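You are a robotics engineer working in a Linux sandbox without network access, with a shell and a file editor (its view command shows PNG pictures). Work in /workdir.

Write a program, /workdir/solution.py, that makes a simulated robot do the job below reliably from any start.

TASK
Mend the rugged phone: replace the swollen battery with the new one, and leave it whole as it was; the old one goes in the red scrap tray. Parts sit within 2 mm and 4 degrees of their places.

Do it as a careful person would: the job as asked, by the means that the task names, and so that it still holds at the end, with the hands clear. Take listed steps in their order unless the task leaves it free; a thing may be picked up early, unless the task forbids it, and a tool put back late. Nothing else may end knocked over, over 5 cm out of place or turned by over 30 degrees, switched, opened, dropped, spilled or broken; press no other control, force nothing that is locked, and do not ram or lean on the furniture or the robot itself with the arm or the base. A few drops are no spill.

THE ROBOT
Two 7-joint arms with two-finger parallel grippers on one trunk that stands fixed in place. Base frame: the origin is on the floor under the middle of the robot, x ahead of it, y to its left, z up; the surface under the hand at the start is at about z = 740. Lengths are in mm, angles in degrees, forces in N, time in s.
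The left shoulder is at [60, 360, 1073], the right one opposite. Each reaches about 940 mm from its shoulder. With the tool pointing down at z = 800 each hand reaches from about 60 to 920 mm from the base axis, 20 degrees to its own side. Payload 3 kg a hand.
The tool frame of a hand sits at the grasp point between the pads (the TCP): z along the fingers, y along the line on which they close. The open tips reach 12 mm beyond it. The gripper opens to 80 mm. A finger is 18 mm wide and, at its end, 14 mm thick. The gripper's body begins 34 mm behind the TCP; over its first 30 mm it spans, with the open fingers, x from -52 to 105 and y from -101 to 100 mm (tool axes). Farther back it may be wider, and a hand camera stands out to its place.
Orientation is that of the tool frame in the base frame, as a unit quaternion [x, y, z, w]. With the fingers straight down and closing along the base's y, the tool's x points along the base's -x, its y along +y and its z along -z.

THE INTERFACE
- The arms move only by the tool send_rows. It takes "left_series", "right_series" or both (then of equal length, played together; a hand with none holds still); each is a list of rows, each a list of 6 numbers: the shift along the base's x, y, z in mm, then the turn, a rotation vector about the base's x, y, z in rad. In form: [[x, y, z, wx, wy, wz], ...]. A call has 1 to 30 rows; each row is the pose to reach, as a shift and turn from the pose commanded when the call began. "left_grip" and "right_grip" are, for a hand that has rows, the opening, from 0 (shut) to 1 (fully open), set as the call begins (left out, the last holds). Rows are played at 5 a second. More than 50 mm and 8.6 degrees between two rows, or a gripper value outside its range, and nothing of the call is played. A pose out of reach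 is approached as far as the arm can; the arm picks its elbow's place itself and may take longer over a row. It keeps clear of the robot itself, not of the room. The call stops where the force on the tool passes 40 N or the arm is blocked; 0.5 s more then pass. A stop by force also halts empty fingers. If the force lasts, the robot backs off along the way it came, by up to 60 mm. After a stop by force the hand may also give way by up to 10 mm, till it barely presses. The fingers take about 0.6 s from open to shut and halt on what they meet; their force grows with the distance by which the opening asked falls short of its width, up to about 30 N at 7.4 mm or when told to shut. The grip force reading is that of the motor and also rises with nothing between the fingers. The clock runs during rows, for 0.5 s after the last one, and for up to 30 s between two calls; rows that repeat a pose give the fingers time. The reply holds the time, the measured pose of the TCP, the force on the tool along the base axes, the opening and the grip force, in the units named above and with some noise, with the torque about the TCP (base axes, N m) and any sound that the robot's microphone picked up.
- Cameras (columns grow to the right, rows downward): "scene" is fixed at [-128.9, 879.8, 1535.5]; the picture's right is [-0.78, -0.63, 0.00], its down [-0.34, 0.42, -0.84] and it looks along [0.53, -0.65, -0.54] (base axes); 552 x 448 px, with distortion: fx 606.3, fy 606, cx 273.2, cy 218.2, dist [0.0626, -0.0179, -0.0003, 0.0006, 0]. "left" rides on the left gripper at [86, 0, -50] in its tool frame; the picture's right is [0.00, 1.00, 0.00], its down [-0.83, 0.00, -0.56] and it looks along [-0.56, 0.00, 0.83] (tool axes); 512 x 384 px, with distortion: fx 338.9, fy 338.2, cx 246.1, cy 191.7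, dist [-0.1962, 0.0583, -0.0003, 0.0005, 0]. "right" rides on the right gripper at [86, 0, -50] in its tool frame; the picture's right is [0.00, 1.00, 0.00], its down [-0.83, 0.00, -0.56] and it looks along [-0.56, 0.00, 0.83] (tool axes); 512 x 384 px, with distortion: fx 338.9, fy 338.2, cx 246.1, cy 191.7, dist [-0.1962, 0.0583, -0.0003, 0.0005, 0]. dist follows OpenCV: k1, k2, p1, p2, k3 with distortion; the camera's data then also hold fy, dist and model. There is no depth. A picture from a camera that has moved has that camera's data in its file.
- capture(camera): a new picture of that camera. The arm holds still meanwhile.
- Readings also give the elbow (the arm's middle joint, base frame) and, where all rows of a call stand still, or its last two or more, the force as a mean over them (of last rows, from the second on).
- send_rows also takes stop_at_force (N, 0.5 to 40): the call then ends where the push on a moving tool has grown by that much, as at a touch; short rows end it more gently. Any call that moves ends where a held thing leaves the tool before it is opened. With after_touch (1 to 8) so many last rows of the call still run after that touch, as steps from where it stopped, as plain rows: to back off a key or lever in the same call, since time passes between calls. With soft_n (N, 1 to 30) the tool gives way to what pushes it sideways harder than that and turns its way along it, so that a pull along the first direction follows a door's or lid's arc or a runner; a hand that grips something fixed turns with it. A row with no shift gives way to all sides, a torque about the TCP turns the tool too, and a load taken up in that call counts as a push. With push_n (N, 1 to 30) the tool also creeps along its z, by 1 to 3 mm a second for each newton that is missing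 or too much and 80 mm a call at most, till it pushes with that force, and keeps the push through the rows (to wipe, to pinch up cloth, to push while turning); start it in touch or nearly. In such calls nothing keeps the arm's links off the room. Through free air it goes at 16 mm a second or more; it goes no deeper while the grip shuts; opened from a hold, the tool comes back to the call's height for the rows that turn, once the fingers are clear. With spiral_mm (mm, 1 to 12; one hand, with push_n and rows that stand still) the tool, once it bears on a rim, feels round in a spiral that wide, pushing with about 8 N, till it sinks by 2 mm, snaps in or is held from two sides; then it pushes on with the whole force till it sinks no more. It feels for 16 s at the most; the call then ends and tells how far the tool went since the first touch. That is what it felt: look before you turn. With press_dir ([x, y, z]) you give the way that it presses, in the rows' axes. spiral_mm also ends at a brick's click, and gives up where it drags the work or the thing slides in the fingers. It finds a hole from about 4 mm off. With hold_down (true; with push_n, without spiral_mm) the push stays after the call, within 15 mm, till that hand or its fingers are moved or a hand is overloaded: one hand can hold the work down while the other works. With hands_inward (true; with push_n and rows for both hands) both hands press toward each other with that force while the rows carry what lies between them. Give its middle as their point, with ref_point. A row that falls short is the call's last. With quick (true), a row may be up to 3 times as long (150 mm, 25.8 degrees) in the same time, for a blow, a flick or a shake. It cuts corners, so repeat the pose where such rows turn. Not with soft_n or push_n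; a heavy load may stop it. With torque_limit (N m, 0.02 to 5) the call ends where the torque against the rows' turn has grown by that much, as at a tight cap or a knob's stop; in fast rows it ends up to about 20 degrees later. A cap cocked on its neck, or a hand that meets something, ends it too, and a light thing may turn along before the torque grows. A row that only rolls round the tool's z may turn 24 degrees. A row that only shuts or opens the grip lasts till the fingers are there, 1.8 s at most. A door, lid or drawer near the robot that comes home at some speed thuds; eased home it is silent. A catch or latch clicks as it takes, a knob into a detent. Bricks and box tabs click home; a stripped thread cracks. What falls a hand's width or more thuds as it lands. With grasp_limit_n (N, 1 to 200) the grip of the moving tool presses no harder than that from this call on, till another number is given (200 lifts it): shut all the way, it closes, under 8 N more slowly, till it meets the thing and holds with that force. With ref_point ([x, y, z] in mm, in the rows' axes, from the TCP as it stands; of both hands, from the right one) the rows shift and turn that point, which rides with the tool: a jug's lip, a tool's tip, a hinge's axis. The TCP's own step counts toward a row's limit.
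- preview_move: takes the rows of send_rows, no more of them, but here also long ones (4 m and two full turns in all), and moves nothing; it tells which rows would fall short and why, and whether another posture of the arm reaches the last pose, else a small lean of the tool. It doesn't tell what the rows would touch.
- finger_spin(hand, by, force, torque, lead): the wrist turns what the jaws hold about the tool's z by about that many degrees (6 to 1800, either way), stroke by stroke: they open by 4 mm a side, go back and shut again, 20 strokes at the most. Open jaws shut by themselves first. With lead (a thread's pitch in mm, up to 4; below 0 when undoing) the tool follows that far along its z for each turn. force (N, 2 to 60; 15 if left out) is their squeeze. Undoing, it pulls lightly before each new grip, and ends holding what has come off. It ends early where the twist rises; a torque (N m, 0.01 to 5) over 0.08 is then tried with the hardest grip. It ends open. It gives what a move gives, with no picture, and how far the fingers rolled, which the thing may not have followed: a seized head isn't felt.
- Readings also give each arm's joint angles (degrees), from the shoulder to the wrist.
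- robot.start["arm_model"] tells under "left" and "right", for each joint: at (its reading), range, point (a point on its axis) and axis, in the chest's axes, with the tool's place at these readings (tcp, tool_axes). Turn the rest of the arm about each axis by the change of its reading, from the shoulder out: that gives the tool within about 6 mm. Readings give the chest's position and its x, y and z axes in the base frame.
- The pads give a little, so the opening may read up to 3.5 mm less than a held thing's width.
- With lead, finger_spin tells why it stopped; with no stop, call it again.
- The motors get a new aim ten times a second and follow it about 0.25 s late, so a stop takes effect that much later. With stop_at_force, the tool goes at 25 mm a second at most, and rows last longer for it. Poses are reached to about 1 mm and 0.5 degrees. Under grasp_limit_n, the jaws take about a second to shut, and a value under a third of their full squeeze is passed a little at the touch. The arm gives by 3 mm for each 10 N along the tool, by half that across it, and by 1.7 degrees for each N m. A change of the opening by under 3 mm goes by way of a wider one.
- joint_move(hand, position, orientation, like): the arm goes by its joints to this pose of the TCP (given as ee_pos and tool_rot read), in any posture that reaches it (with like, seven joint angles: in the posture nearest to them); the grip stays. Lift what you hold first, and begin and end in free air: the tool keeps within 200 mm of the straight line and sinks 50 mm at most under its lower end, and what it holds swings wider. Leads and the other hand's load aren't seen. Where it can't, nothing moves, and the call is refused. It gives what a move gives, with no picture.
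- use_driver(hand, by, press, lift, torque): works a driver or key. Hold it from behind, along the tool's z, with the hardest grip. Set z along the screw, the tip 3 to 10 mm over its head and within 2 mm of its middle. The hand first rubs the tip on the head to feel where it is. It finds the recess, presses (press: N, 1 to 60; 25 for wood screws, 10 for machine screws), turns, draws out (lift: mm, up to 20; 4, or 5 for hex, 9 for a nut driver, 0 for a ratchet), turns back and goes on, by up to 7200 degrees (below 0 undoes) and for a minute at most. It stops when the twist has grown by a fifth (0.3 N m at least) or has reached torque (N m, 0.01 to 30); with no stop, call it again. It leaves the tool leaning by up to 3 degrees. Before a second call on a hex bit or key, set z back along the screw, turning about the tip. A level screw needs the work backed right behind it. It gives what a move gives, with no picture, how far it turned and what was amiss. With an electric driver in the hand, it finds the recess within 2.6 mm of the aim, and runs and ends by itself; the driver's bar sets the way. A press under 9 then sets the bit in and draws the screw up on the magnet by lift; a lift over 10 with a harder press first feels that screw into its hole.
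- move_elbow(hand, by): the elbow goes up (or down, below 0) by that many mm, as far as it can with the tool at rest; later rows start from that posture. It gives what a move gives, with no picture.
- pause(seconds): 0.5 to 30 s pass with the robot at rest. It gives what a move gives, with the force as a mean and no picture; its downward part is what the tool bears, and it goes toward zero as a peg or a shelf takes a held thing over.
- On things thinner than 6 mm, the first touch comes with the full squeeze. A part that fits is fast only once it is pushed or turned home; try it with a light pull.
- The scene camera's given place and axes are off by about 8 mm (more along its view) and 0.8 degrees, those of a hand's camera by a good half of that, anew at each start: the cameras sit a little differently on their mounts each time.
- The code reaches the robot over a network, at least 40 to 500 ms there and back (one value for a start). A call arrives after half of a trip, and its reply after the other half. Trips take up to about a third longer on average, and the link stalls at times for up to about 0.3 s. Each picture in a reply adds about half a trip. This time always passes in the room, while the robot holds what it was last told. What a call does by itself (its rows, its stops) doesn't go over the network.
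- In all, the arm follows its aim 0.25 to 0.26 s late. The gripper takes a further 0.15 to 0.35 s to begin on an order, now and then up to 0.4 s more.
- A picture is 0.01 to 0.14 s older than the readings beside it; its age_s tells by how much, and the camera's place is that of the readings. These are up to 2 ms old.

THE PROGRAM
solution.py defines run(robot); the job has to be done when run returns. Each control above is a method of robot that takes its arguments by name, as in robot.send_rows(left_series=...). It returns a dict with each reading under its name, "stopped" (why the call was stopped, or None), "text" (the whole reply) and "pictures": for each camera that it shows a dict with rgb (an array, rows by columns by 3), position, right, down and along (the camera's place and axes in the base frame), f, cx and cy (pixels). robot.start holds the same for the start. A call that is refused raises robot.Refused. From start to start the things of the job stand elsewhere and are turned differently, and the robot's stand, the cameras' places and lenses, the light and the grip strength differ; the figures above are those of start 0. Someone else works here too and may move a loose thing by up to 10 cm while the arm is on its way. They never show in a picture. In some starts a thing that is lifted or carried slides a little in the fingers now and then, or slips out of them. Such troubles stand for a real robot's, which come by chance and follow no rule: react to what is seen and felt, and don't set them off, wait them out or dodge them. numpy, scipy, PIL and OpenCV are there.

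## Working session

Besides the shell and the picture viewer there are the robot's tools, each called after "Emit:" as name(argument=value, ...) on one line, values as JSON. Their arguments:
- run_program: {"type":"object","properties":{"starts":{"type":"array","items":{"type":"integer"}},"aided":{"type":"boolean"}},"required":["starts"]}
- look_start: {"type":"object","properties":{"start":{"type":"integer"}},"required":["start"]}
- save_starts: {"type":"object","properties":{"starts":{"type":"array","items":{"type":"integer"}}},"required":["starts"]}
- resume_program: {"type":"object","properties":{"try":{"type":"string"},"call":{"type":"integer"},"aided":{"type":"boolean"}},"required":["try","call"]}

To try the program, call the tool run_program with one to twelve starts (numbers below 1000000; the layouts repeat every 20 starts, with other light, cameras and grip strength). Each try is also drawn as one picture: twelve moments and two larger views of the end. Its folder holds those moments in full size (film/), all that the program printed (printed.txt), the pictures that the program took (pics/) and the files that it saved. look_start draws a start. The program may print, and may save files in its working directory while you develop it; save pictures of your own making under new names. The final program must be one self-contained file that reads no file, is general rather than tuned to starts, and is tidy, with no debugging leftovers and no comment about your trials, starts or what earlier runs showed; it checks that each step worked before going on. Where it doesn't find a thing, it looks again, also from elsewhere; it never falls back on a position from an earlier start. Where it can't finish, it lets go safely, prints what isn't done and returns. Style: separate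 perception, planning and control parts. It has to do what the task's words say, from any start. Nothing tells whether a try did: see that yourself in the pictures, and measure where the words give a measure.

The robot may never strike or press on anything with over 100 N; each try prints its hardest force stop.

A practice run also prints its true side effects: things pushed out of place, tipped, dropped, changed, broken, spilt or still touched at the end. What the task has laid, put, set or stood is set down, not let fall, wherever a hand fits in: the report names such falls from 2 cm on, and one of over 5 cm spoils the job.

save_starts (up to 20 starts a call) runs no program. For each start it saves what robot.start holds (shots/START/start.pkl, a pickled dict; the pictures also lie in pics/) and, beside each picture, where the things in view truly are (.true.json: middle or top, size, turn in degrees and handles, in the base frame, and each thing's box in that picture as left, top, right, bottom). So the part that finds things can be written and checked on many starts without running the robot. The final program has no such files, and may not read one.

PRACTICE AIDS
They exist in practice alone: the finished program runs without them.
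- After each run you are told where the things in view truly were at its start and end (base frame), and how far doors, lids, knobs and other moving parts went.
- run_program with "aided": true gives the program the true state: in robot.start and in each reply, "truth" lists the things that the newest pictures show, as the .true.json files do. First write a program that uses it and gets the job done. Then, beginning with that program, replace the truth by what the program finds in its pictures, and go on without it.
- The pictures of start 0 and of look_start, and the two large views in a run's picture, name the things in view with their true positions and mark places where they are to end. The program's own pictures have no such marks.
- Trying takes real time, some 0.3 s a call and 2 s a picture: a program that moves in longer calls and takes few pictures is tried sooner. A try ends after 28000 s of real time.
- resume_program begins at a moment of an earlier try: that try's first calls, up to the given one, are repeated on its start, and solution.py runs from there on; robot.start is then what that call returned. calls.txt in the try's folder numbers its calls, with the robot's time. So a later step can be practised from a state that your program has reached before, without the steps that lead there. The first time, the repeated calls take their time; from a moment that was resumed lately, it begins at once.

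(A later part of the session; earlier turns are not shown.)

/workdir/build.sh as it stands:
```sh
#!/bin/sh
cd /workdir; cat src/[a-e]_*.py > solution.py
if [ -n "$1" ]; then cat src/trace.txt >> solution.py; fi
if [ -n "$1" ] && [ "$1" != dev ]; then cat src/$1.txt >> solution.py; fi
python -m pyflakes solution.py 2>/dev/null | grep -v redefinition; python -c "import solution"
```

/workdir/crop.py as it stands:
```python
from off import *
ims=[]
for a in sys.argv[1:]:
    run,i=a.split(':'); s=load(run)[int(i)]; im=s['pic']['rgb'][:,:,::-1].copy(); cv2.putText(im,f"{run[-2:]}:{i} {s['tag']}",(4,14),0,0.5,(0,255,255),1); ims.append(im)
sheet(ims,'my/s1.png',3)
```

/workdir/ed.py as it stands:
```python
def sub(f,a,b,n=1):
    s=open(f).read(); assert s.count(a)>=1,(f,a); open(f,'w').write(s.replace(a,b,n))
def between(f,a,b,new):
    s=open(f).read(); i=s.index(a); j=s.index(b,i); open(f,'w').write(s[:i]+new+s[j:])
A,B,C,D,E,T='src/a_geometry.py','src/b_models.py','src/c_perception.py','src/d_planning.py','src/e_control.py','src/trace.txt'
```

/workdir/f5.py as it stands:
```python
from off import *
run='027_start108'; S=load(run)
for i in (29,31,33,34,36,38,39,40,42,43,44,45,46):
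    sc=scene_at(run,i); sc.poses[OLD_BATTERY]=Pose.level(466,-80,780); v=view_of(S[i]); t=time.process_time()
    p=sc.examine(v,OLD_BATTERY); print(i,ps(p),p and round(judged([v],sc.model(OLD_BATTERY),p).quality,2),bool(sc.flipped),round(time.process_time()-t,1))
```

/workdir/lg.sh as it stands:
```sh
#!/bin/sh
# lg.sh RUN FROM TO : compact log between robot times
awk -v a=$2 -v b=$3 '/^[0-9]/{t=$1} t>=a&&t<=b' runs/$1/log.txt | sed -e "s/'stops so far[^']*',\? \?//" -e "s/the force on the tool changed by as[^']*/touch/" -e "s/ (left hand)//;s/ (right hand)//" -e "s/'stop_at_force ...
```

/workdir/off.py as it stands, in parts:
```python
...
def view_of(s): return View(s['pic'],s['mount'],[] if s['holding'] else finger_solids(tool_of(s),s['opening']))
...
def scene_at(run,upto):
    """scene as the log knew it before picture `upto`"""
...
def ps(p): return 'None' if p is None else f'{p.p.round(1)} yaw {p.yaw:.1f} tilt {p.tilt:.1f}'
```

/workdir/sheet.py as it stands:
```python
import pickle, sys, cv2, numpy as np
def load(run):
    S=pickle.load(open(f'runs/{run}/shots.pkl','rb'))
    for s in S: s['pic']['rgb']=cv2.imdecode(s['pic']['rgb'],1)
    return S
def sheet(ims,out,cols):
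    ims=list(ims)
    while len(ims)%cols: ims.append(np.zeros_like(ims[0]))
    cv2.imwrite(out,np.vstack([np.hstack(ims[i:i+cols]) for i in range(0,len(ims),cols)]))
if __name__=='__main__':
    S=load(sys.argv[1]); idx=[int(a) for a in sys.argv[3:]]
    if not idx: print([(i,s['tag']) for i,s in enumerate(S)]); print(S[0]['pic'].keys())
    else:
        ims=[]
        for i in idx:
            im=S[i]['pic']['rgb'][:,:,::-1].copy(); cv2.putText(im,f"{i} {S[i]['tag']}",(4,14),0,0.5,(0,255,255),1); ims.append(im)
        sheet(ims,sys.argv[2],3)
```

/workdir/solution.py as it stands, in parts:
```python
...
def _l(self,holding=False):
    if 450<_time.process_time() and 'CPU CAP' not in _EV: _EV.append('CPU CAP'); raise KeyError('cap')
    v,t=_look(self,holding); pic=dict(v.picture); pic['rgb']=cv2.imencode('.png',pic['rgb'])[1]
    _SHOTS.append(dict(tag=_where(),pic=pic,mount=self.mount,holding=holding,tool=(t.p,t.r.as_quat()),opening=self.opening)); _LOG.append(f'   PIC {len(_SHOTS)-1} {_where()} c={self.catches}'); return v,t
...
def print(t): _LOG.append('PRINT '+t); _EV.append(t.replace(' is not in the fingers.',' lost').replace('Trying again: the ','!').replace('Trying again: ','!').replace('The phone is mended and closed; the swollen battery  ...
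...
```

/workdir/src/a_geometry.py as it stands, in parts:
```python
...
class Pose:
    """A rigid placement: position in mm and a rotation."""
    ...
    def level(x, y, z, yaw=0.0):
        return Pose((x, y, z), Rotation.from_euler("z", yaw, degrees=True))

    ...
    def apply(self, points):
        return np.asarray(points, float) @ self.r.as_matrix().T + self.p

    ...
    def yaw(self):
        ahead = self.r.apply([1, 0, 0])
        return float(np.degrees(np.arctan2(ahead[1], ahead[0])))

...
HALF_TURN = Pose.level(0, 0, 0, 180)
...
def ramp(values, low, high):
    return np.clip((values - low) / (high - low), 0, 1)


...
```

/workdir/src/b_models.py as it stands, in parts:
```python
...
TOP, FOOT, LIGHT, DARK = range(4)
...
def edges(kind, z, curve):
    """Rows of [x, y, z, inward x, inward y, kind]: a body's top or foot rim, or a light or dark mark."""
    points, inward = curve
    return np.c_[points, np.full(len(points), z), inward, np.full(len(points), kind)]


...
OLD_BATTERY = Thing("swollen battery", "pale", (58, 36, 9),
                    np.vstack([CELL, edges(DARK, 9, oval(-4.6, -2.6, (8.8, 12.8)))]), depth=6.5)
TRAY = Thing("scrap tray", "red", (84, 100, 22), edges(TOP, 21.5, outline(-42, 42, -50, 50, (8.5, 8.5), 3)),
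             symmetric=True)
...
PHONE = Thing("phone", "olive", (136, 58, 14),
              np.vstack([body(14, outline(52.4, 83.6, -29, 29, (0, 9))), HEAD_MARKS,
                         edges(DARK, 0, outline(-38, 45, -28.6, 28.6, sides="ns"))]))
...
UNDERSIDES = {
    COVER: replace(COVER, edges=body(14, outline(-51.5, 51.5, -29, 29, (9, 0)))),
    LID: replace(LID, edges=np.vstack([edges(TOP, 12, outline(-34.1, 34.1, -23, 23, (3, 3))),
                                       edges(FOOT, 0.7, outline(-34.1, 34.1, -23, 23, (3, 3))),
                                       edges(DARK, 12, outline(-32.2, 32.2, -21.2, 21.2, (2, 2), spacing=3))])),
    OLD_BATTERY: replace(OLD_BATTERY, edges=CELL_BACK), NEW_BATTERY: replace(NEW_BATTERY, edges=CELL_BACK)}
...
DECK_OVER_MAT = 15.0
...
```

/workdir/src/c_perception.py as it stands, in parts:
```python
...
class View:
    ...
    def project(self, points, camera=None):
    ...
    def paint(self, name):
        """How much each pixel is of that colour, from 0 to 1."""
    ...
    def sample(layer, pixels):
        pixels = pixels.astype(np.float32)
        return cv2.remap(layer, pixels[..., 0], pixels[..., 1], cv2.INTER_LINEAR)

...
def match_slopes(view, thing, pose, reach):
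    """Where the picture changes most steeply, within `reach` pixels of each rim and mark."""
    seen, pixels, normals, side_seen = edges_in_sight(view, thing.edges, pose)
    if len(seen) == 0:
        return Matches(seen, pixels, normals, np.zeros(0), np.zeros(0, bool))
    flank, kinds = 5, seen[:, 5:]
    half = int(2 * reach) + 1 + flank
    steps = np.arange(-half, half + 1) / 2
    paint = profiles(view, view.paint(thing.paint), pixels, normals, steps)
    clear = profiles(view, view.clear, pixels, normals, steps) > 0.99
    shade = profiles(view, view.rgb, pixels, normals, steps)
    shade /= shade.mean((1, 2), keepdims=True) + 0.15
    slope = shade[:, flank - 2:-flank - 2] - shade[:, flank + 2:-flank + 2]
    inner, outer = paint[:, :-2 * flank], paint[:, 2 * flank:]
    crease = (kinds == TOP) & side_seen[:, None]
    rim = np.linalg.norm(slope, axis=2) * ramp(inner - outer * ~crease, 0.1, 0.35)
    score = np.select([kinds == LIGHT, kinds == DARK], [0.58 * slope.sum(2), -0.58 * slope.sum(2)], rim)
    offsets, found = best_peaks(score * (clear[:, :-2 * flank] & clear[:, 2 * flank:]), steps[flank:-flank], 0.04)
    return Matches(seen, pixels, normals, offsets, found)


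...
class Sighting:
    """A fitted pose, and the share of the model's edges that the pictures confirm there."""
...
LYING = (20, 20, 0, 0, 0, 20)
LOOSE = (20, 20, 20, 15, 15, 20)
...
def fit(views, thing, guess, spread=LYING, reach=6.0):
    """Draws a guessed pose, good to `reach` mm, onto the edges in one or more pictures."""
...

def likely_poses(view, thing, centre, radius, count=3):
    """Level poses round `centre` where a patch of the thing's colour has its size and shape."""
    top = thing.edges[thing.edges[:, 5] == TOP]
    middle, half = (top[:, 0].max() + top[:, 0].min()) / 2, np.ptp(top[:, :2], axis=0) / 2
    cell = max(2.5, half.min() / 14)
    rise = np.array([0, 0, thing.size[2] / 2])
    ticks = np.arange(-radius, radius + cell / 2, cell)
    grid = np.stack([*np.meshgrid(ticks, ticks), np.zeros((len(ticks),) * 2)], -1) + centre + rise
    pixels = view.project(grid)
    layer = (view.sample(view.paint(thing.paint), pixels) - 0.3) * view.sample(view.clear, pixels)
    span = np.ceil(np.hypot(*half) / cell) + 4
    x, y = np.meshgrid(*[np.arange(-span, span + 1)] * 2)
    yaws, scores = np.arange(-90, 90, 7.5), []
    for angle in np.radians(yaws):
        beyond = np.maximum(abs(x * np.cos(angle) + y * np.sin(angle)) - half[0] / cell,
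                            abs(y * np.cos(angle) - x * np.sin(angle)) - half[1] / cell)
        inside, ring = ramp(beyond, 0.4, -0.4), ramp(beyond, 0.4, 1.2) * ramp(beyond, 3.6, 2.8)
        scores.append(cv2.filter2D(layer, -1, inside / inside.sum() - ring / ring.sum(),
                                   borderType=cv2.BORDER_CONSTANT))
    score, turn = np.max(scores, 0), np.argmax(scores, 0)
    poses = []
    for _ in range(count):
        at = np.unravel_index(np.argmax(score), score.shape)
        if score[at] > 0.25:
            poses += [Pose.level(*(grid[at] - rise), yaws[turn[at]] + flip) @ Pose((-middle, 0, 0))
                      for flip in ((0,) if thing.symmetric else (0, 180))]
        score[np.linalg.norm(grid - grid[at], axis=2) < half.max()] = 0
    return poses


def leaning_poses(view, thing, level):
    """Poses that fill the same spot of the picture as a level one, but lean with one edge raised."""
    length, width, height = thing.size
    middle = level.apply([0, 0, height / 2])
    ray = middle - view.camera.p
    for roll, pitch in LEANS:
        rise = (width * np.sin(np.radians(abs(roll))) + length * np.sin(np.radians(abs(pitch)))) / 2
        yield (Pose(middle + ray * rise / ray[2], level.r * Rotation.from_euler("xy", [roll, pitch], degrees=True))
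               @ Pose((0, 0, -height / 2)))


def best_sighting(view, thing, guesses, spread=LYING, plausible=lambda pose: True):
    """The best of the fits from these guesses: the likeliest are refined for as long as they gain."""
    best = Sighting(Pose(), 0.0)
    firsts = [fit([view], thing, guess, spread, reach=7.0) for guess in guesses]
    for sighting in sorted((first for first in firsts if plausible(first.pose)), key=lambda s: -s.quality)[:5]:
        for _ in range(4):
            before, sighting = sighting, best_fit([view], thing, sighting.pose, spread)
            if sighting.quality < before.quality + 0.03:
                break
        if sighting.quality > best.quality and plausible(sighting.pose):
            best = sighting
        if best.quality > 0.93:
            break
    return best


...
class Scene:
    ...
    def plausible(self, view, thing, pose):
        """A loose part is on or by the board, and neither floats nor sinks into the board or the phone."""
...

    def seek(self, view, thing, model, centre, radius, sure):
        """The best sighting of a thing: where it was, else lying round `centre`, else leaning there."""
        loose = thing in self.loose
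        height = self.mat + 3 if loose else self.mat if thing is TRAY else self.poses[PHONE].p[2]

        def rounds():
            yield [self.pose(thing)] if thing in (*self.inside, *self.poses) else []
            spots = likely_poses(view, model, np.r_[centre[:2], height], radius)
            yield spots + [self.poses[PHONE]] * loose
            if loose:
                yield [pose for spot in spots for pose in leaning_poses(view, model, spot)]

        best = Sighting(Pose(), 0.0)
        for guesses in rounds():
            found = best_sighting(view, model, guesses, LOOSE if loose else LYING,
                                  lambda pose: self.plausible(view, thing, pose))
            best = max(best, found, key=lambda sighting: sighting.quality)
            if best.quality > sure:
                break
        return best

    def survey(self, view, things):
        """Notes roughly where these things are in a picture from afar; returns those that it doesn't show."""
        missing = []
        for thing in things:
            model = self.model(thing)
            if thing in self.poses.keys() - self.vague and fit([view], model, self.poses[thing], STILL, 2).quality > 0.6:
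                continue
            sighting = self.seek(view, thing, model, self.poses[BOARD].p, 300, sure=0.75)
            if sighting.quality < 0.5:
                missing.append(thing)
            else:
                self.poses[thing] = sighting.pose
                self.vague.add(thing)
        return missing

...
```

View /workdir/my/s1.png

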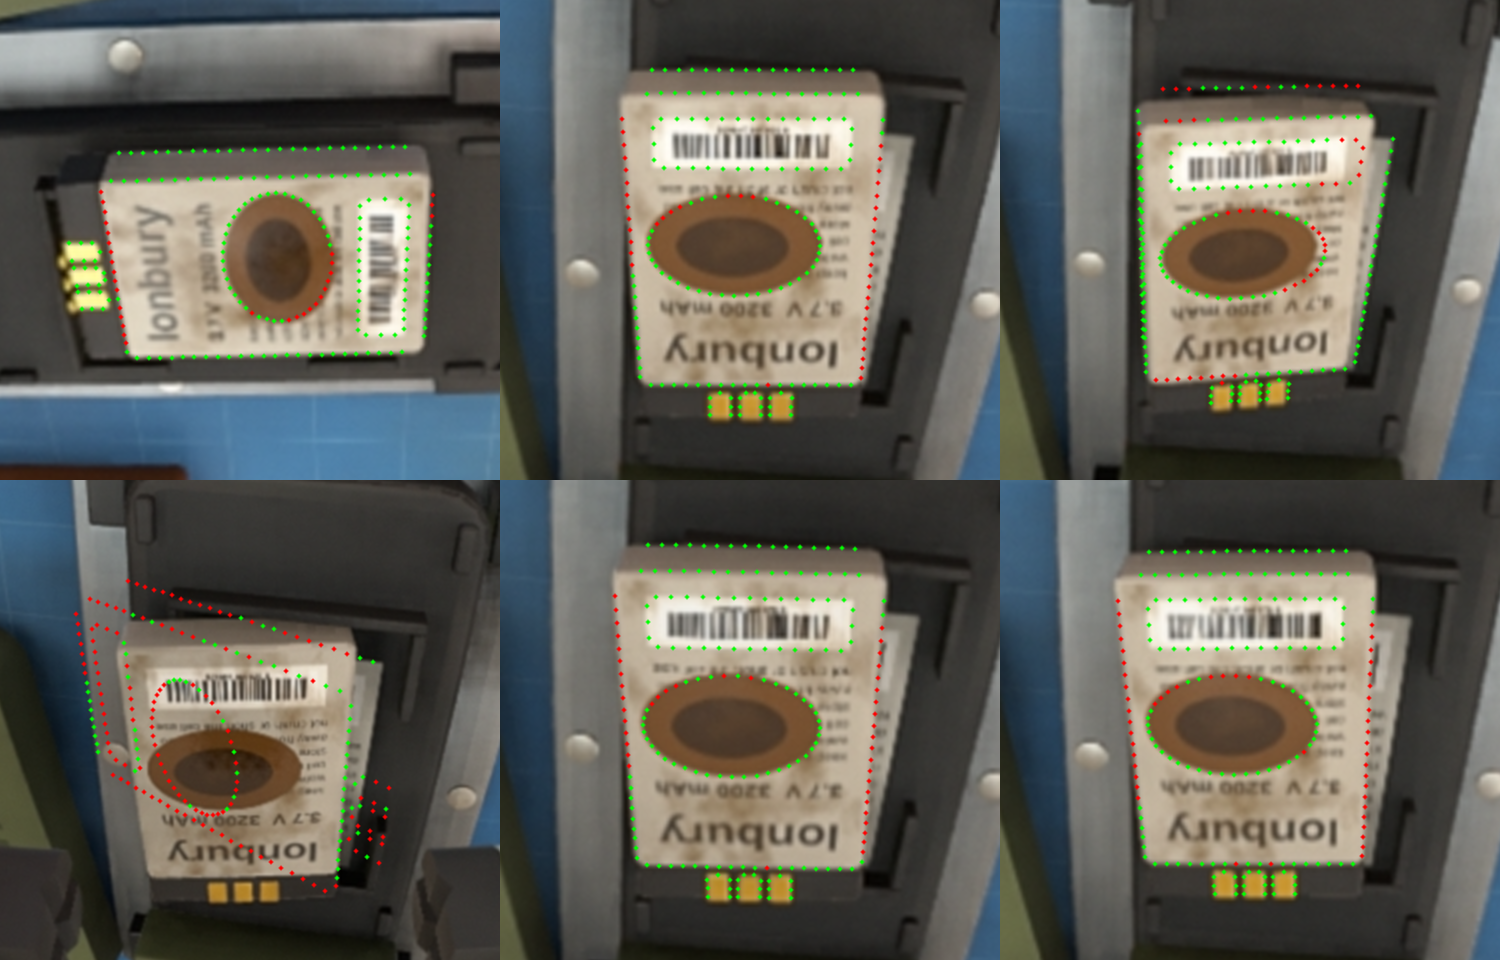

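```bash
cd /workdir; python - <<'E'
from ed import *
between(C,"def likely_poses(","def leaning_poses(",'''def level_grid(centre, radius, cell):
    ticks = np.arange(-radius, radius + cell / 2, cell)
    return np.stack([*np.meshgrid(ticks, ticks), np.zeros((len(ticks),) * 2)], -1) + centre


def correlate(layer, kernel):
    return cv2.filter2D(layer, -1, kernel, borderType=cv2.BORDER_CONSTANT)


def best_places(grid, yaws, scores, count, least, apart):
    """The level poses with the highest scores, of which there is a map over the grid for each yaw."""
    score, turn = np.max(scores, 0), np.argmax(scores, 0)
    for _ in range(count):
        at = np.unravel_index(np.argmax(score), score.shape)
        if score[at] > least:
            yield Pose.level(*grid[at], yaws[turn[at]])
        score[np.linalg.norm(grid - grid[at], axis=2) < apart] = 0


def likely_poses(view, thing, centre, radius, count=3):
    """Level poses round `centre` where a patch of the thing's colour has its size and shape."""
    top = thing.edges[thing.edges[:, 5] == TOP]
    middle, half = (top[:, 0].max() + top[:, 0].min()) / 2, np.ptp(top[:, :2], axis=0) / 2
    cell = max(2.5, half.min() / 14)
    grid = level_grid(centre, radius, cell)
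    pixels = view.project(grid + (0, 0, thing.size[2] / 2))
    layer = (view.sample(view.paint(thing.paint), pixels) - 0.3) * view.sample(view.clear, pixels)
    x, y, _ = level_grid(0, np.ceil(np.hypot(*half) / cell) + 4, 1).transpose(2, 0, 1)
    yaws, scores = np.arange(-90, 90, 7.5), []
    for angle in np.radians(yaws):
        beyond = np.maximum(abs(x * np.cos(angle) + y * np.sin(angle)) - half[0] / cell,
                            abs(y * np.cos(angle) - x * np.sin(angle)) - half[1] / cell)
        inside, ring = ramp(beyond, 0.4, -0.4), ramp(beyond, 0.4, 1.2) * ramp(beyond, 3.6, 2.8)
        scores.append(correlate(layer, inside / inside.sum() - ring / ring.sum()))
    return [place @ flip @ Pose((-middle, 0, 0)) for place in best_places(grid, yaws, scores, count, 0.25, half.max())
            for flip in [Pose()] + [HALF_TURN] * (not thing.symmetric)]


def marked_poses(view, part, centre, radius):
    """Level poses round `centre` where the picture shows the marks on a part's top, whatever lies about it."""
    marks = part.edges[part.edges[:, 5] > FOOT]
    if len(marks) == 0:
        return []
    grid = level_grid(centre, radius, 1)
    pixels = view.project(grid + (0, 0, part.size[2]))
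    shade = cv2.GaussianBlur(np.log(view.sample(view.rgb.mean(2), pixels) + 0.05), (0, 0), 0.9)
    slopes = np.array(np.gradient(shade)[::-1])
    slopes *= view.sample(view.clear, pixels) / (np.linalg.norm(slopes, axis=0) + 0.04)
    brighter = np.c_[marks[:, 3:5], np.zeros(len(marks))] * np.where(marks[:, 5:] == LIGHT, 1, -1) / len(marks)
    span, yaws, scores = int(np.linalg.norm(marks[:, :2], axis=1).max()) + 2, np.arange(-180, 180, 5), []
    for turn in Rotation.from_euler("z", yaws[:, None], degrees=True):
        x, y, _ = np.round(turn.apply(marks[:, :3])).astype(int).T + span
        kernel = np.zeros((2 * span + 1, 2 * span + 1, 3))
        np.add.at(kernel, (y, x), turn.apply(brighter))
        scores.append(sum(correlate(slopes[axis], kernel[..., axis]) for axis in (0, 1)))
    return list(best_places(grid, yaws, scores, 2, 0.2, 20))


''')
sub(C,"plausible=lambda pose: True):","plausible=lambda pose: True, reach=7.0):")
sub(C,"fit([view], thing, guess, spread, reach=7.0) for guess","fit([view], thing, guess, spread, reach) for guess")
between(C,"    def seek(self","    def survey(self",'''    def guesses(self, view, thing, model, centre, radius):
        """Ever wider guesses, with how far off they may be: where it was, lying round `centre`, leaning there."""
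        if thing in (*self.inside, *self.poses):
            yield [self.pose(thing)], 7
        if thing not in self.loose:
            height = self.mat if thing is TRAY else self.poses[PHONE].p[2]
            yield likely_poses(view, model, np.r_[centre[:2], height], radius), 7
            return
        spots = likely_poses(view, model, np.r_[centre[:2], self.mat + 3], radius)
        yield spots + [self.poses[PHONE]], 7
        yield [pose for level in (2, DECK_OVER_MAT + 3)
               for pose in marked_poses(view, model, np.r_[centre[:2], self.mat + level], min(radius, 200))], 2
        yield [pose for spot in spots for pose in leaning_poses(view, model, spot)], 7

    def seek(self, view, thing, model, centre, radius, sure):
        """The best sighting of a thing round `centre`; the search ends at one that is as good as `sure`."""
        best = Sighting(Pose(), 0.0)
        for guesses, reach in self.guesses(view, thing, model, centre, radius):
            found = best_sighting(view, model, guesses, LOOSE if thing in self.loose else LYING,
                                  lambda pose: self.plausible(view, thing, pose), reach)
            best = max(best, found, key=lambda sighting: sighting.quality)
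            if best.quality > sure:
                break
        return best

''')
sub(C,'''    rim = np.linalg.norm(slope, axis=2) * ramp(inner - outer * ~crease, 0.1, 0.35)
''','''    telling = 0.8 if thing.paint == "pale" else 1.0
    rim = np.linalg.norm(slope, axis=2) * ramp(inner - telling * outer * ~crease, 0.1, 0.35)
''')
sub(C,'''    """Where the picture changes most steeply, within `reach` pixels of each rim and mark."""''','''    """Where the picture changes most steeply, within `reach` pixels of each rim and mark.

    At a rim the thing's colour has to end too; pale tells less, since metal and labels share it."""''')
E
python f5.py; cat > f7.py <<'E'
from off import *
run='027_start108'; S=load(run)
for i in (28,29,35,42,43,44):
    v=view_of(S[i]); t=time.process_time(); print(i,[ps(p) for p in marked_poses(v,OLD_BATTERY,np.array([466,-80,766.]),130)],round(time.process_time()-t,1))
E
python f7.py
```

```text
29 [463.  -83.3 767.7] yaw 0.2 tilt 0.5 0.93 False 1.3
31 [464.  -83.7 766.8] yaw 0.6 tilt 0.6 0.95 False 0.5
33 [463.5 -83.6 767.1] yaw 0.5 tilt 0.3 0.96 False 1.5
34 [463.3 -83.8 767.8] yaw 0.4 tilt 0.2 0.94 False 1.4
36 [465.1 -82.4 767.2] yaw 5.3 tilt 0.4 0.96 False 6.0
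38 [464.6 -82.7 766.8] yaw 5.3 tilt 0.4 0.95 False 6.1
39 [465.1 -83.3 766.7] yaw 5.3 tilt 0.5 0.92 False 7.3
40 [464.3 -82.3 767.2] yaw 5.3 tilt 0.5 0.84 False 16.3
42 [464.8 -82.5 767.3] yaw 5.3 tilt 0.3 0.93 False 8.2
43 [468.6 -82.2 765.6] yaw 3.5 tilt 9.1 0.94 False 6.8
44 [468.6 -82.5 766. ] yaw 3.3 tilt 9.8 0.94 False 3.5
45 [468.4 -82.4 765.8] yaw 3.4 tilt 9.5 0.93 False 8.1
46 [468.7 -82.5 766. ] yaw 3.3 tilt 9.7 0.93 False 2.7
28 ['[464. -83. 766.] yaw 0.0 tilt 0.0', '[423. -87. 766.] yaw 90.0 tilt 0.0'] 1.1
29 ['[463. -82. 766.] yaw 0.0 tilt 0.0', '[ 476. -118.  766.] yaw -85.0 tilt 0.0'] 1.0
35 ['[465. -82. 766.] yaw 5.0 tilt 0.0', '[423. -88. 766.] yaw 90.0 tilt 0.0'] 1.0
42 ['[466. -82. 766.] yaw 5.0 tilt 0.0', '[440. -67. 766.] yaw -85.0 tilt 0.0'] 1.0
43 ['[469. -81. 766.] yaw 5.0 tilt 0.0', '[427. -87. 766.] yaw 85.0 tilt 0.0'] 1.0
44 ['[469. -81. 766.] yaw 5.0 tilt 0.0', '[ 464. -118.  766.] yaw -85.0 tilt 0.0'] 1.0
```

```bash
cd /workdir; python - <<'E'
from ed import *
sub(C,'''        spots = likely_poses(view, model, np.r_[centre[:2], self.mat + 3], radius)
        yield spots + [self.poses[PHONE]], 7
        yield [pose for level in (2, DECK_OVER_MAT + 3)
               for pose in marked_poses(view, model, np.r_[centre[:2], self.mat + level], min(radius, 200))], 2
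''','''        yield [pose for level in (2, DECK_OVER_MAT + 3)
               for pose in marked_poses(view, model, np.r_[centre[:2], self.mat + level], min(radius, 200))], 2
        spots = likely_poses(view, model, np.r_[centre[:2], self.mat + 3], radius)
        yield spots + [self.poses[PHONE]], 7
''')
E
cat > f8.py <<'E'
from off import *
for run in ('027_start101','027_start103','027_start107','027_start109','027_start110','026_start53'):
    S=load(run); L=open(f'runs/{run}/log.txt').read().split('\n')
    k=next(k for k,l in enumerate(L) if l.startswith("STEP ('fit', 'new")); i=next(int(l.split()[1]) for l in L[k:] if l.startswith('   PIC'))
    sc=scene_at(run,i); true=sc.poses[OLD_BATTERY]; sc.poses[OLD_BATTERY]=sc.poses[PHONE]; v=view_of(S[i]); t=time.process_time()
    sc.decoys=[(OLD_BATTERY,true.p)]
    b=sc.seek(v,OLD_BATTERY,UNDERSIDES[OLD_BATTERY],sc.poses[PHONE].p,130,.85); u=sc.seek(v,OLD_BATTERY,OLD_BATTERY,sc.poses[PHONE].p,130,.85)
    print(run,i,'bare',ps(b.pose),round(b.quality,2),'up',round(u.quality,2),round(time.process_time()-t,1),sc.poses[PHONE].p)
E
python f8.py
```

```text
027_start101 28 bare [470.  -78.7 776.3] yaw 0.2 tilt 57.0 0.45 up 0.45 23.8 [466.5 -75.3 762.9]
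027_start103 32 bare [551.9   8.2 763.7] yaw 90.0 tilt 0.8 0.23 up 0.45 21.5 [516.7 -24.9 763.7]
027_start107 37 bare [552.9 -29.7 757.3] yaw -92.1 tilt 13.4 0.55 up 0.43 25.3 [466.6 -24.7 763.2]
027_start109 30 bare [517.6 121.2 780.3] yaw 0.3 tilt 57.2 0.43 up 0.37 22.6 [517.3 124.5 763.7]
027_start110 65 bare [496.5  73.  778.3] yaw -178.7 tilt 56.0 0.42 up 0.37 20.8 [517.   76.  763.5]
026_start53 32 bare [488.6  71.  785.8] yaw 0.1 tilt 62.9 0.51 up 0.44 21.9 [515.9  74.3 763.4]
```

```bash
cd /workdir; grep -n "marked_poses" src/c_perception.py; sed -i 's/if 450<_time.process_time() and/if (400<_time.process_time() or len(_SHOTS)>130) and/' src/trace.txt; ./build.sh inject; awk 'length>120{print FILENAME": "FNR": "length}' src/*.py
```

```text
273:def marked_poses(view, part, centre, radius):
417:               for pose in marked_poses(view, model, np.r_[centre[:2], self.mat + level], min(radius, 200))], 2
src/c_perception.py: 438: 121
src/d_planning.py: 135: 122
```

Emit:
run_program(starts=[106,108,111,112,114,115], aided=true)

```text
start 106: the program ran to its end; ended at 498 s after 274 calls; force stops 0; side effects: none; picture: runs/028_start106/film.png
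truly, at the start (base frame, mm): new battery middle [503.0, 195.0, 762.0], turned -90.0 degrees; phone back cover middle [567.0, 75.0, 771.0], turned -90.0 degrees; scrap red top [557.0, -24.0, 753.0], turned 100.0 degrees; red staff t-shirt middle [502.0, 581.0, 782.0]; red scrap tray middle [557.0, -24.0, 760.0], turned 100.0 degrees; rugged phone middle [583.0, 75.0, 766.0], turned -90.0 degrees; phone repair board middle [573.0, 75.0, 750.0], turned -90.0 degrees; rugged phone leaflet middle [905.0, 54.0, 873.0], turned -87.0 degrees
truly, at the end (base frame, mm): phone back cover middle [566.0, 75.0, 771.0], turned -90.0 degrees; swollen battery middle [556.0, -28.0, 758.0], turned -84.0 degrees; scrap red top [556.0, -32.0, 753.0], turned 95.0 degrees; red staff t-shirt middle [502.0, 581.0, 782.0]
DROP back #12 | !back cover lost | shove back [50 1 0] #14 | spiral | DROP seal #45 | !seal lid lost | slid seal [-1.5 6.0 -1.6] | DROP seal #53 | !seal lid lost | slid seal [0.9 0.4 -1.8] | spiral | DROP back #68 | !back cover lost | OK cpu 119

start 108: the program ran to its end; ended at 523 s after 307 calls; force stops 0; side effects: none; picture: runs/028_start108/film.png
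truly, at the start (base frame, mm): new battery middle [403.0, 45.0, 762.0], turned -90.0 degrees; phone back cover middle [467.0, -75.0, 771.0], turned -90.0 degrees; scrap red top [401.0, -210.0, 753.0], turned -90.0 degrees; red scrap tray middle [401.0, -210.0, 760.0], turned -90.0 degrees; rugged phone leaflet middle [758.0, -19.0, 873.0], turned -97.0 degrees; rugged phone middle [483.0, -75.0, 766.0], turned -90.0 degrees; phone repair board middle [473.0, -75.0, 750.0], turned -90.0 degrees; red staff t-shirt middle [402.0, 431.0, 782.0]
truly, at the end (base frame, mm): phone back cover middle [467.0, -75.0, 771.0], turned -90.0 degrees; swollen battery middle [402.0, -211.0, 758.0], turned -90.0 degrees; scrap red top [401.0, -210.0, 753.0], turned -90.0 degrees; red staff t-shirt middle [402.0, 431.0, 782.0]
DROP back #12 | !back cover lost | shove back [50 -4 0] #14 | DROP back #19 | !back cover lost | DROP swol #30 | !swollen battery lost | DROP swol #36 | !swollen battery lost | slid swol [-0.5 -2.5 -0.0] | DROP seal #61 | !seal lid lost | shove back [20 -1 0] #77 | OK cpu 110

start 111: the program ran to its end; ended at 641 s after 213 calls; force stops 0; side effects: none; picture: runs/028_start111/film.png
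truly, at the start (base frame, mm): new battery middle [453.0, 145.0, 762.0], turned -90.0 degrees; phone back cover middle [517.0, 25.0, 771.0], turned -90.0 degrees; scrap red top [451.0, -110.0, 753.0], turned -90.0 degrees; rugged phone middle [533.0, 25.0, 766.0], turned -90.0 degrees; phone repair board middle [523.0, 25.0, 750.0], turned -90.0 degrees; red scrap tray middle [451.0, -110.0, 760.0], turned -90.0 degrees; rugged phone leaflet middle [819.0, 108.0, 873.0], turned -86.0 degrees; red staff t-shirt middle [452.0, 531.0, 782.0]
truly, at the end (base frame, mm): new battery middle [453.0, 145.0, 762.0], turned -90.0 degrees; phone back cover middle [554.0, 105.0, 756.0], turned -90.0 degrees; swollen battery middle [517.0, 25.0, 769.0], turned -90.0 degrees; scrap red top [451.0, -110.0, 753.0], turned -90.0 degrees

    try: _run(robot)
         ~~~~^^^^^^^
  File "solution.py", line 1571, in run
    repair.work()
    ~~~~~~~~~~~^^
  File "solution.py", line 1554, in work
    actions[step[0]](step[1])
    ~~~~~~~~~~~~~~~~^^^^^^^^^
  File "solution.py", line 1235, in inspect
    self.survey([PHONE if thing in scene.inside else thing])
    ~~~~~~~~~~~^^^^^^^^^^^^^^^^^^^^^^^^^^^^^^^^^^^^^^^^^^^^^
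  File "solution.py", line 1177, in survey
    for view in self.overviews():
                ~~~~~~~~~~~~~~^^
  File "solution.py", line 1173, in overviews
    yield self.arm.look()[0]
          ~~~~~~~~~~~~~^^
  File "solution.py", line 1597, in _l
    if (400<_time.process_time() or len(_SHOTS)>130) and 'CPU CAP' not in _EV: _EV.append('CPU CAP'); raise KeyError('cap')
                                                                                                      ^^^^^^^^^^^^^^^^^^^^^
KeyError: 'cap'

DROP back #12 | !back cover lost | DROP seal #18 | !seal lid lost | !seal lid can't be made out. | !seal lid can't be made out. | !seal lid can't be made out. | CPU CAP cpu 404

start 112: the program ran to its end; ended at 480 s after 304 calls; force stops 0; side effects: none; picture: runs/028_start112/film.png
truly, at the start (base frame, mm): new battery middle [403.0, 245.0, 762.0], turned -90.0 degrees; phone back cover middle [467.0, 125.0, 771.0], turned -90.0 degrees; scrap red top [401.0, -10.0, 753.0], turned -90.0 degrees; red scrap tray middle [401.0, -10.0, 760.0], turned -90.0 degrees; rugged phone middle [483.0, 125.0, 766.0], turned -90.0 degrees; phone repair board middle [473.0, 125.0, 750.0], turned -90.0 degrees; red staff t-shirt middle [402.0, 631.0, 782.0]
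truly, at the end (base frame, mm): phone back cover middle [467.0, 125.0, 771.0], turned -90.0 degrees; swollen battery middle [401.0, -5.0, 758.0], turned -91.0 degrees; scrap red top [401.0, -10.0, 753.0], turned -90.0 degrees; red staff t-shirt middle [402.0, 631.0, 782.0]
DROP back #12 | !back cover lost | DROP swol #23 | !swollen battery lost | DROP new  #35 | !new battery lost | spiral | DROP seal #50 | !seal lid lost | unconfirmed seal #54 | DROP seal #59 | !seal lid lost | slid seal [-0.6 -2.9 0.0] | shove back [50 -0 0] #69 | shove back [20 0 0] #71 | OK cpu 102

start 114: the program ran to its end; ended at 564 s after 295 calls; force stops 0; side effects: none; picture: runs/028_start114/film.png
truly, at the start (base frame, mm): new battery middle [453.0, 95.0, 762.0], turned -90.0 degrees; phone back cover middle [517.0, -25.0, 771.0], turned -90.0 degrees; scrap red top [528.0, -120.0, 753.0], turned -171.0 degrees; red scrap tray middle [528.0, -120.0, 760.0], turned -171.0 degrees; red staff t-shirt middle [452.0, 481.0, 782.0]; rugged phone middle [533.0, -25.0, 766.0], turned -90.0 degrees; rugged phone leaflet middle [840.0, 62.0, 873.0], turned -81.0 degrees; phone repair board middle [523.0, -25.0, 750.0], turned -90.0 degrees
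truly, at the end (base frame, mm): phone back cover middle [517.0, -25.0, 771.0], turned -90.0 degrees; swollen battery middle [529.0, -120.0, 758.0], turned 9.0 degrees; scrap red top [528.0, -120.0, 753.0], turned -171.0 degrees; red staff t-shirt middle [452.0, 481.0, 782.0]
DROP seal #17 | !seal lid lost | DROP new  #34 | !new battery lost | DROP new  #40 | !new battery lost | DROP seal #53 | !seal lid lost | spiral | DROP back #75 | !back cover lost | OK cpu 138

start 115: the program ran to its end; ended at 477 s after 278 calls; force stops 0; side effects: none; picture: runs/028_start115/film.png
truly, at the start (base frame, mm): new battery middle [403.0, 145.0, 762.0], turned -90.0 degrees; phone back cover middle [467.0, 25.0, 771.0], turned -90.0 degrees; scrap red top [401.0, -110.0, 753.0], turned -90.0 degrees; rugged phone leaflet middle [794.0, -32.0, 873.0], turned -88.0 degrees; red staff t-shirt middle [402.0, 531.0, 782.0]; red scrap tray middle [401.0, -110.0, 760.0], turned -90.0 degrees; rugged phone middle [483.0, 25.0, 766.0], turned -90.0 degrees; phone repair board middle [473.0, 25.0, 750.0], turned -90.0 degrees
truly, at the end (base frame, mm): phone back cover middle [467.0, 26.0, 771.0], turned -90.0 degrees; swollen battery middle [401.0, -109.0, 758.0], turned -90.0 degrees; scrap red top [401.0, -110.0, 753.0], turned -90.0 degrees; red staff t-shirt middle [402.0, 531.0, 782.0]
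DROP back #11 | !back cover lost | DROP seal #22 | !seal lid lost | DROP swol #33 | !swollen battery lost | DROP new  #45 | !new battery lost | slid new  [-0.4 -5.4 -0.0] | spiral | DROP seal #59 | !seal lid lost | OK cpu 115
```

```bash
cd /workdir; ./lg.sh 028_start111 0 10000 400 | grep -E "#(1[7-9]|2[0-9]) " | grep -v "^[0-9]" | sed 's/survey scrap.*seal lid/survey seal lid/' | cut -c1-130; python crop.py 028_start111:18 028_start111:19 028_start111:20 028_start111:22 028_start111:24 028_start111:25
```

```text
   #17   hold seal lid change [0.3 0.1 0.1 -0.0 0.0 -0.2] part [516.9 25.9 788.2] yaw 0.1 tilt 0.2 q=0.98
   #18   survey seal lid MISSING; new battery [454.0 145.3 757.2] yaw -0.2 tilt 0.0
   #19   survey seal lid MISSING
   #20   survey seal lid MISSING
   #21   survey seal lid MISSING
   #22   examine seal lid None q=0.00
   #23   survey seal lid MISSING
   #24   survey seal lid MISSING
   #25   survey seal lid MISSING
   #26   survey seal lid MISSING
   #27   examine seal lid None q=0.00
   #28   examine seal lid None q=0.00
   #29   examine seal lid None q=0.00
```

View /workdir/my/s1.png

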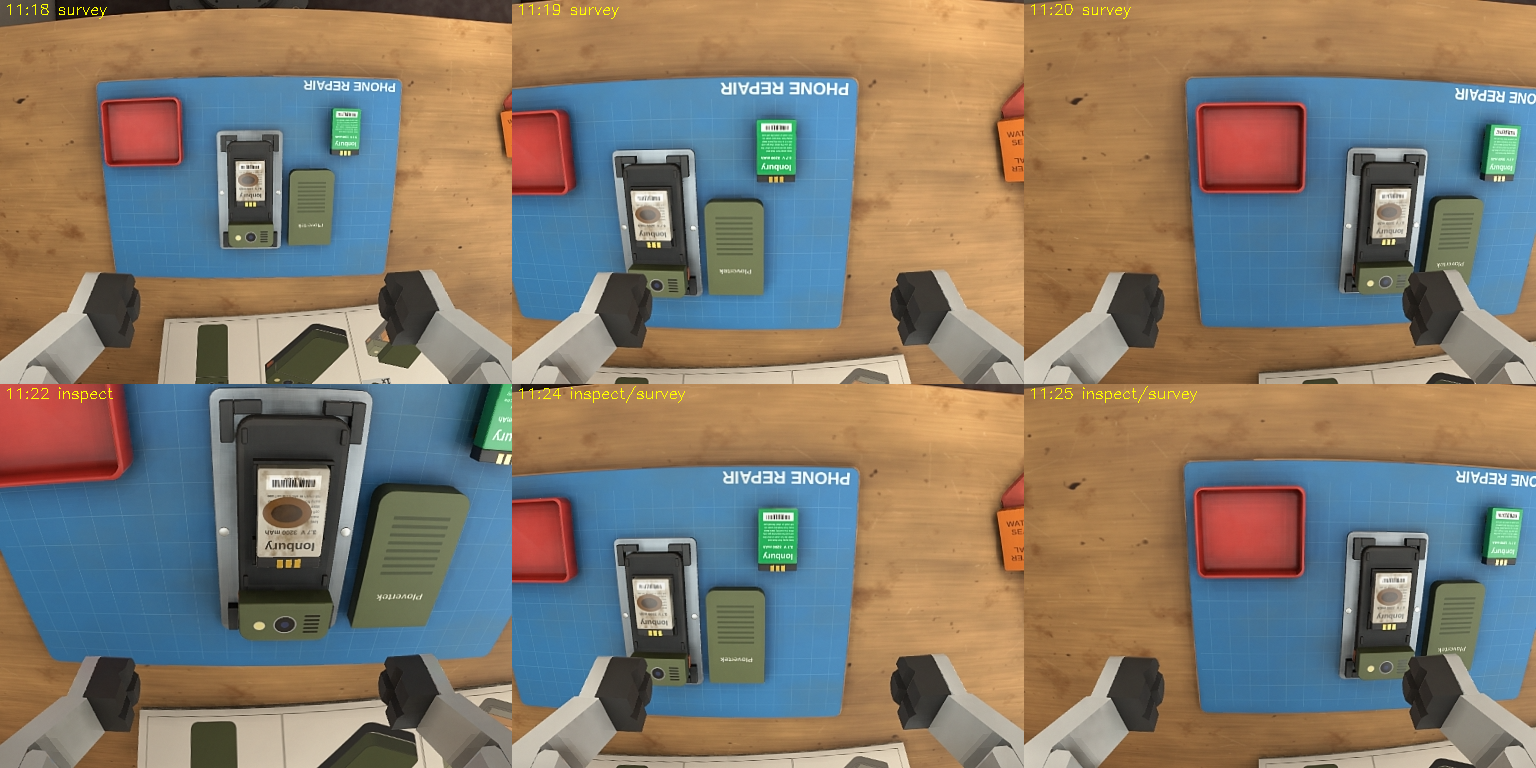

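```bash
cd /workdir; grep -A8 "DROP seal" runs/028_start111/log.txt | cut -c1-200; grep -h -B1 "is not in the fingers" runs/02[678]_*/log.txt | grep -o "w=[0-9.]*" | sort | uniq -c | tr '\n' ' '; echo; grep -h "left the tool" runs/0[012]*/log.txt | cut -c1-330 | head -5
```

```text
   DROP seal #18
115.2 park/carry  d=[0.0 0.0 0.0] -> [529.3 5.3 802.1] [0.2 0.1 0.3] F[0.1 -0.1 -0.0] w=51.6 c=0 
117.2 park/carry  d=[0.0 0.0 0.0] -> [529.2 5.0 803.1] [0.0 0.0 0.3] F[-0.2 -0.5 1.3] w=13.4 c=0 
PRINT Trying again: the seal lid is not in the fingers.
118.5 put_down_safely/stand_aside  d=[0.0 0.0 60.0] -> [529.9 5.1 862.2] [0.2 0.1 0.3] F[-0.2 -0.2 0.3] w=11.9 c=0 
119.7 put_down_safely/stand_aside  d=[0.0 0.0 78.0] -> [528.6 5.2 942.8] [0.2 0.1 0.3] F[0.2 -0.9 -0.5] w=11.8 c=0 
126.2 survey  d=[-68.6 -429.2 -30.8] -> [481.5 24.5 1099.9] [0.1 20.2 -0.3] F[0.0 -1.1 -0.2] w=79.8 c=0 ['heard: thud']
   PIC 18 survey c=0
   survey scrap tray [451.9 -109.8 749.2] yaw -0.3 tilt 0.0; back cover [554.4 104.7 749.2] yaw -0.3 tilt 0.0; seal lid MISSING; new battery [454.0 145.3 757.2] yaw -0.2 tilt 0.0
     51 w=0.0      14 w=0.1      12 w=0.2       2 w=0.3       1 w=0.4       1 w=13.1       1 w=13.4       1 w=14.6 
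l off      t=124.2 pos=[452.4, 244.1, 800.9] err=[-0.6, -1.2, -39.8] rpy=[-0.2, -0.1, -0.1] F=[-0.2, -0.2, -0.3] w=0.1 ['stopped in row 1 (left hand): the held thing left the tool; the commanded pose is now the ']
101.0 scrap/carry {'stop_at_force': 4} d=[-66.3 -136.3 -0.8] -> [468.3 -22.5 801.7] [-0.2 -0.1 0.1] F[-0.4 -0.1 0.4] w=0.0 c=0 ['stopped in row 10 (left hand): the held thing left the tool; the comma']
826.2 put_down_safely/stand_aside  d=[0.1 10.6 59.0] -> [470.0 -81.3 804.4] [-10.2 0.6 2.5] F[0.5 0.6 -0.3] w=0.1 c=0 ['stopped in row 1 (right hand): the held thing left the tool; the comma']
527.2 fit/carry {'stop_at_force': 4} d=[64.5 -119.9 0.1] -> [470.9 161.4 801.9] [0.1 0.2 0.9] F[0.5 -0.5 -0.8] w=0.1 c=0 ['stopped in row 4 (left hand): the held thing left the tool; the comman']
```

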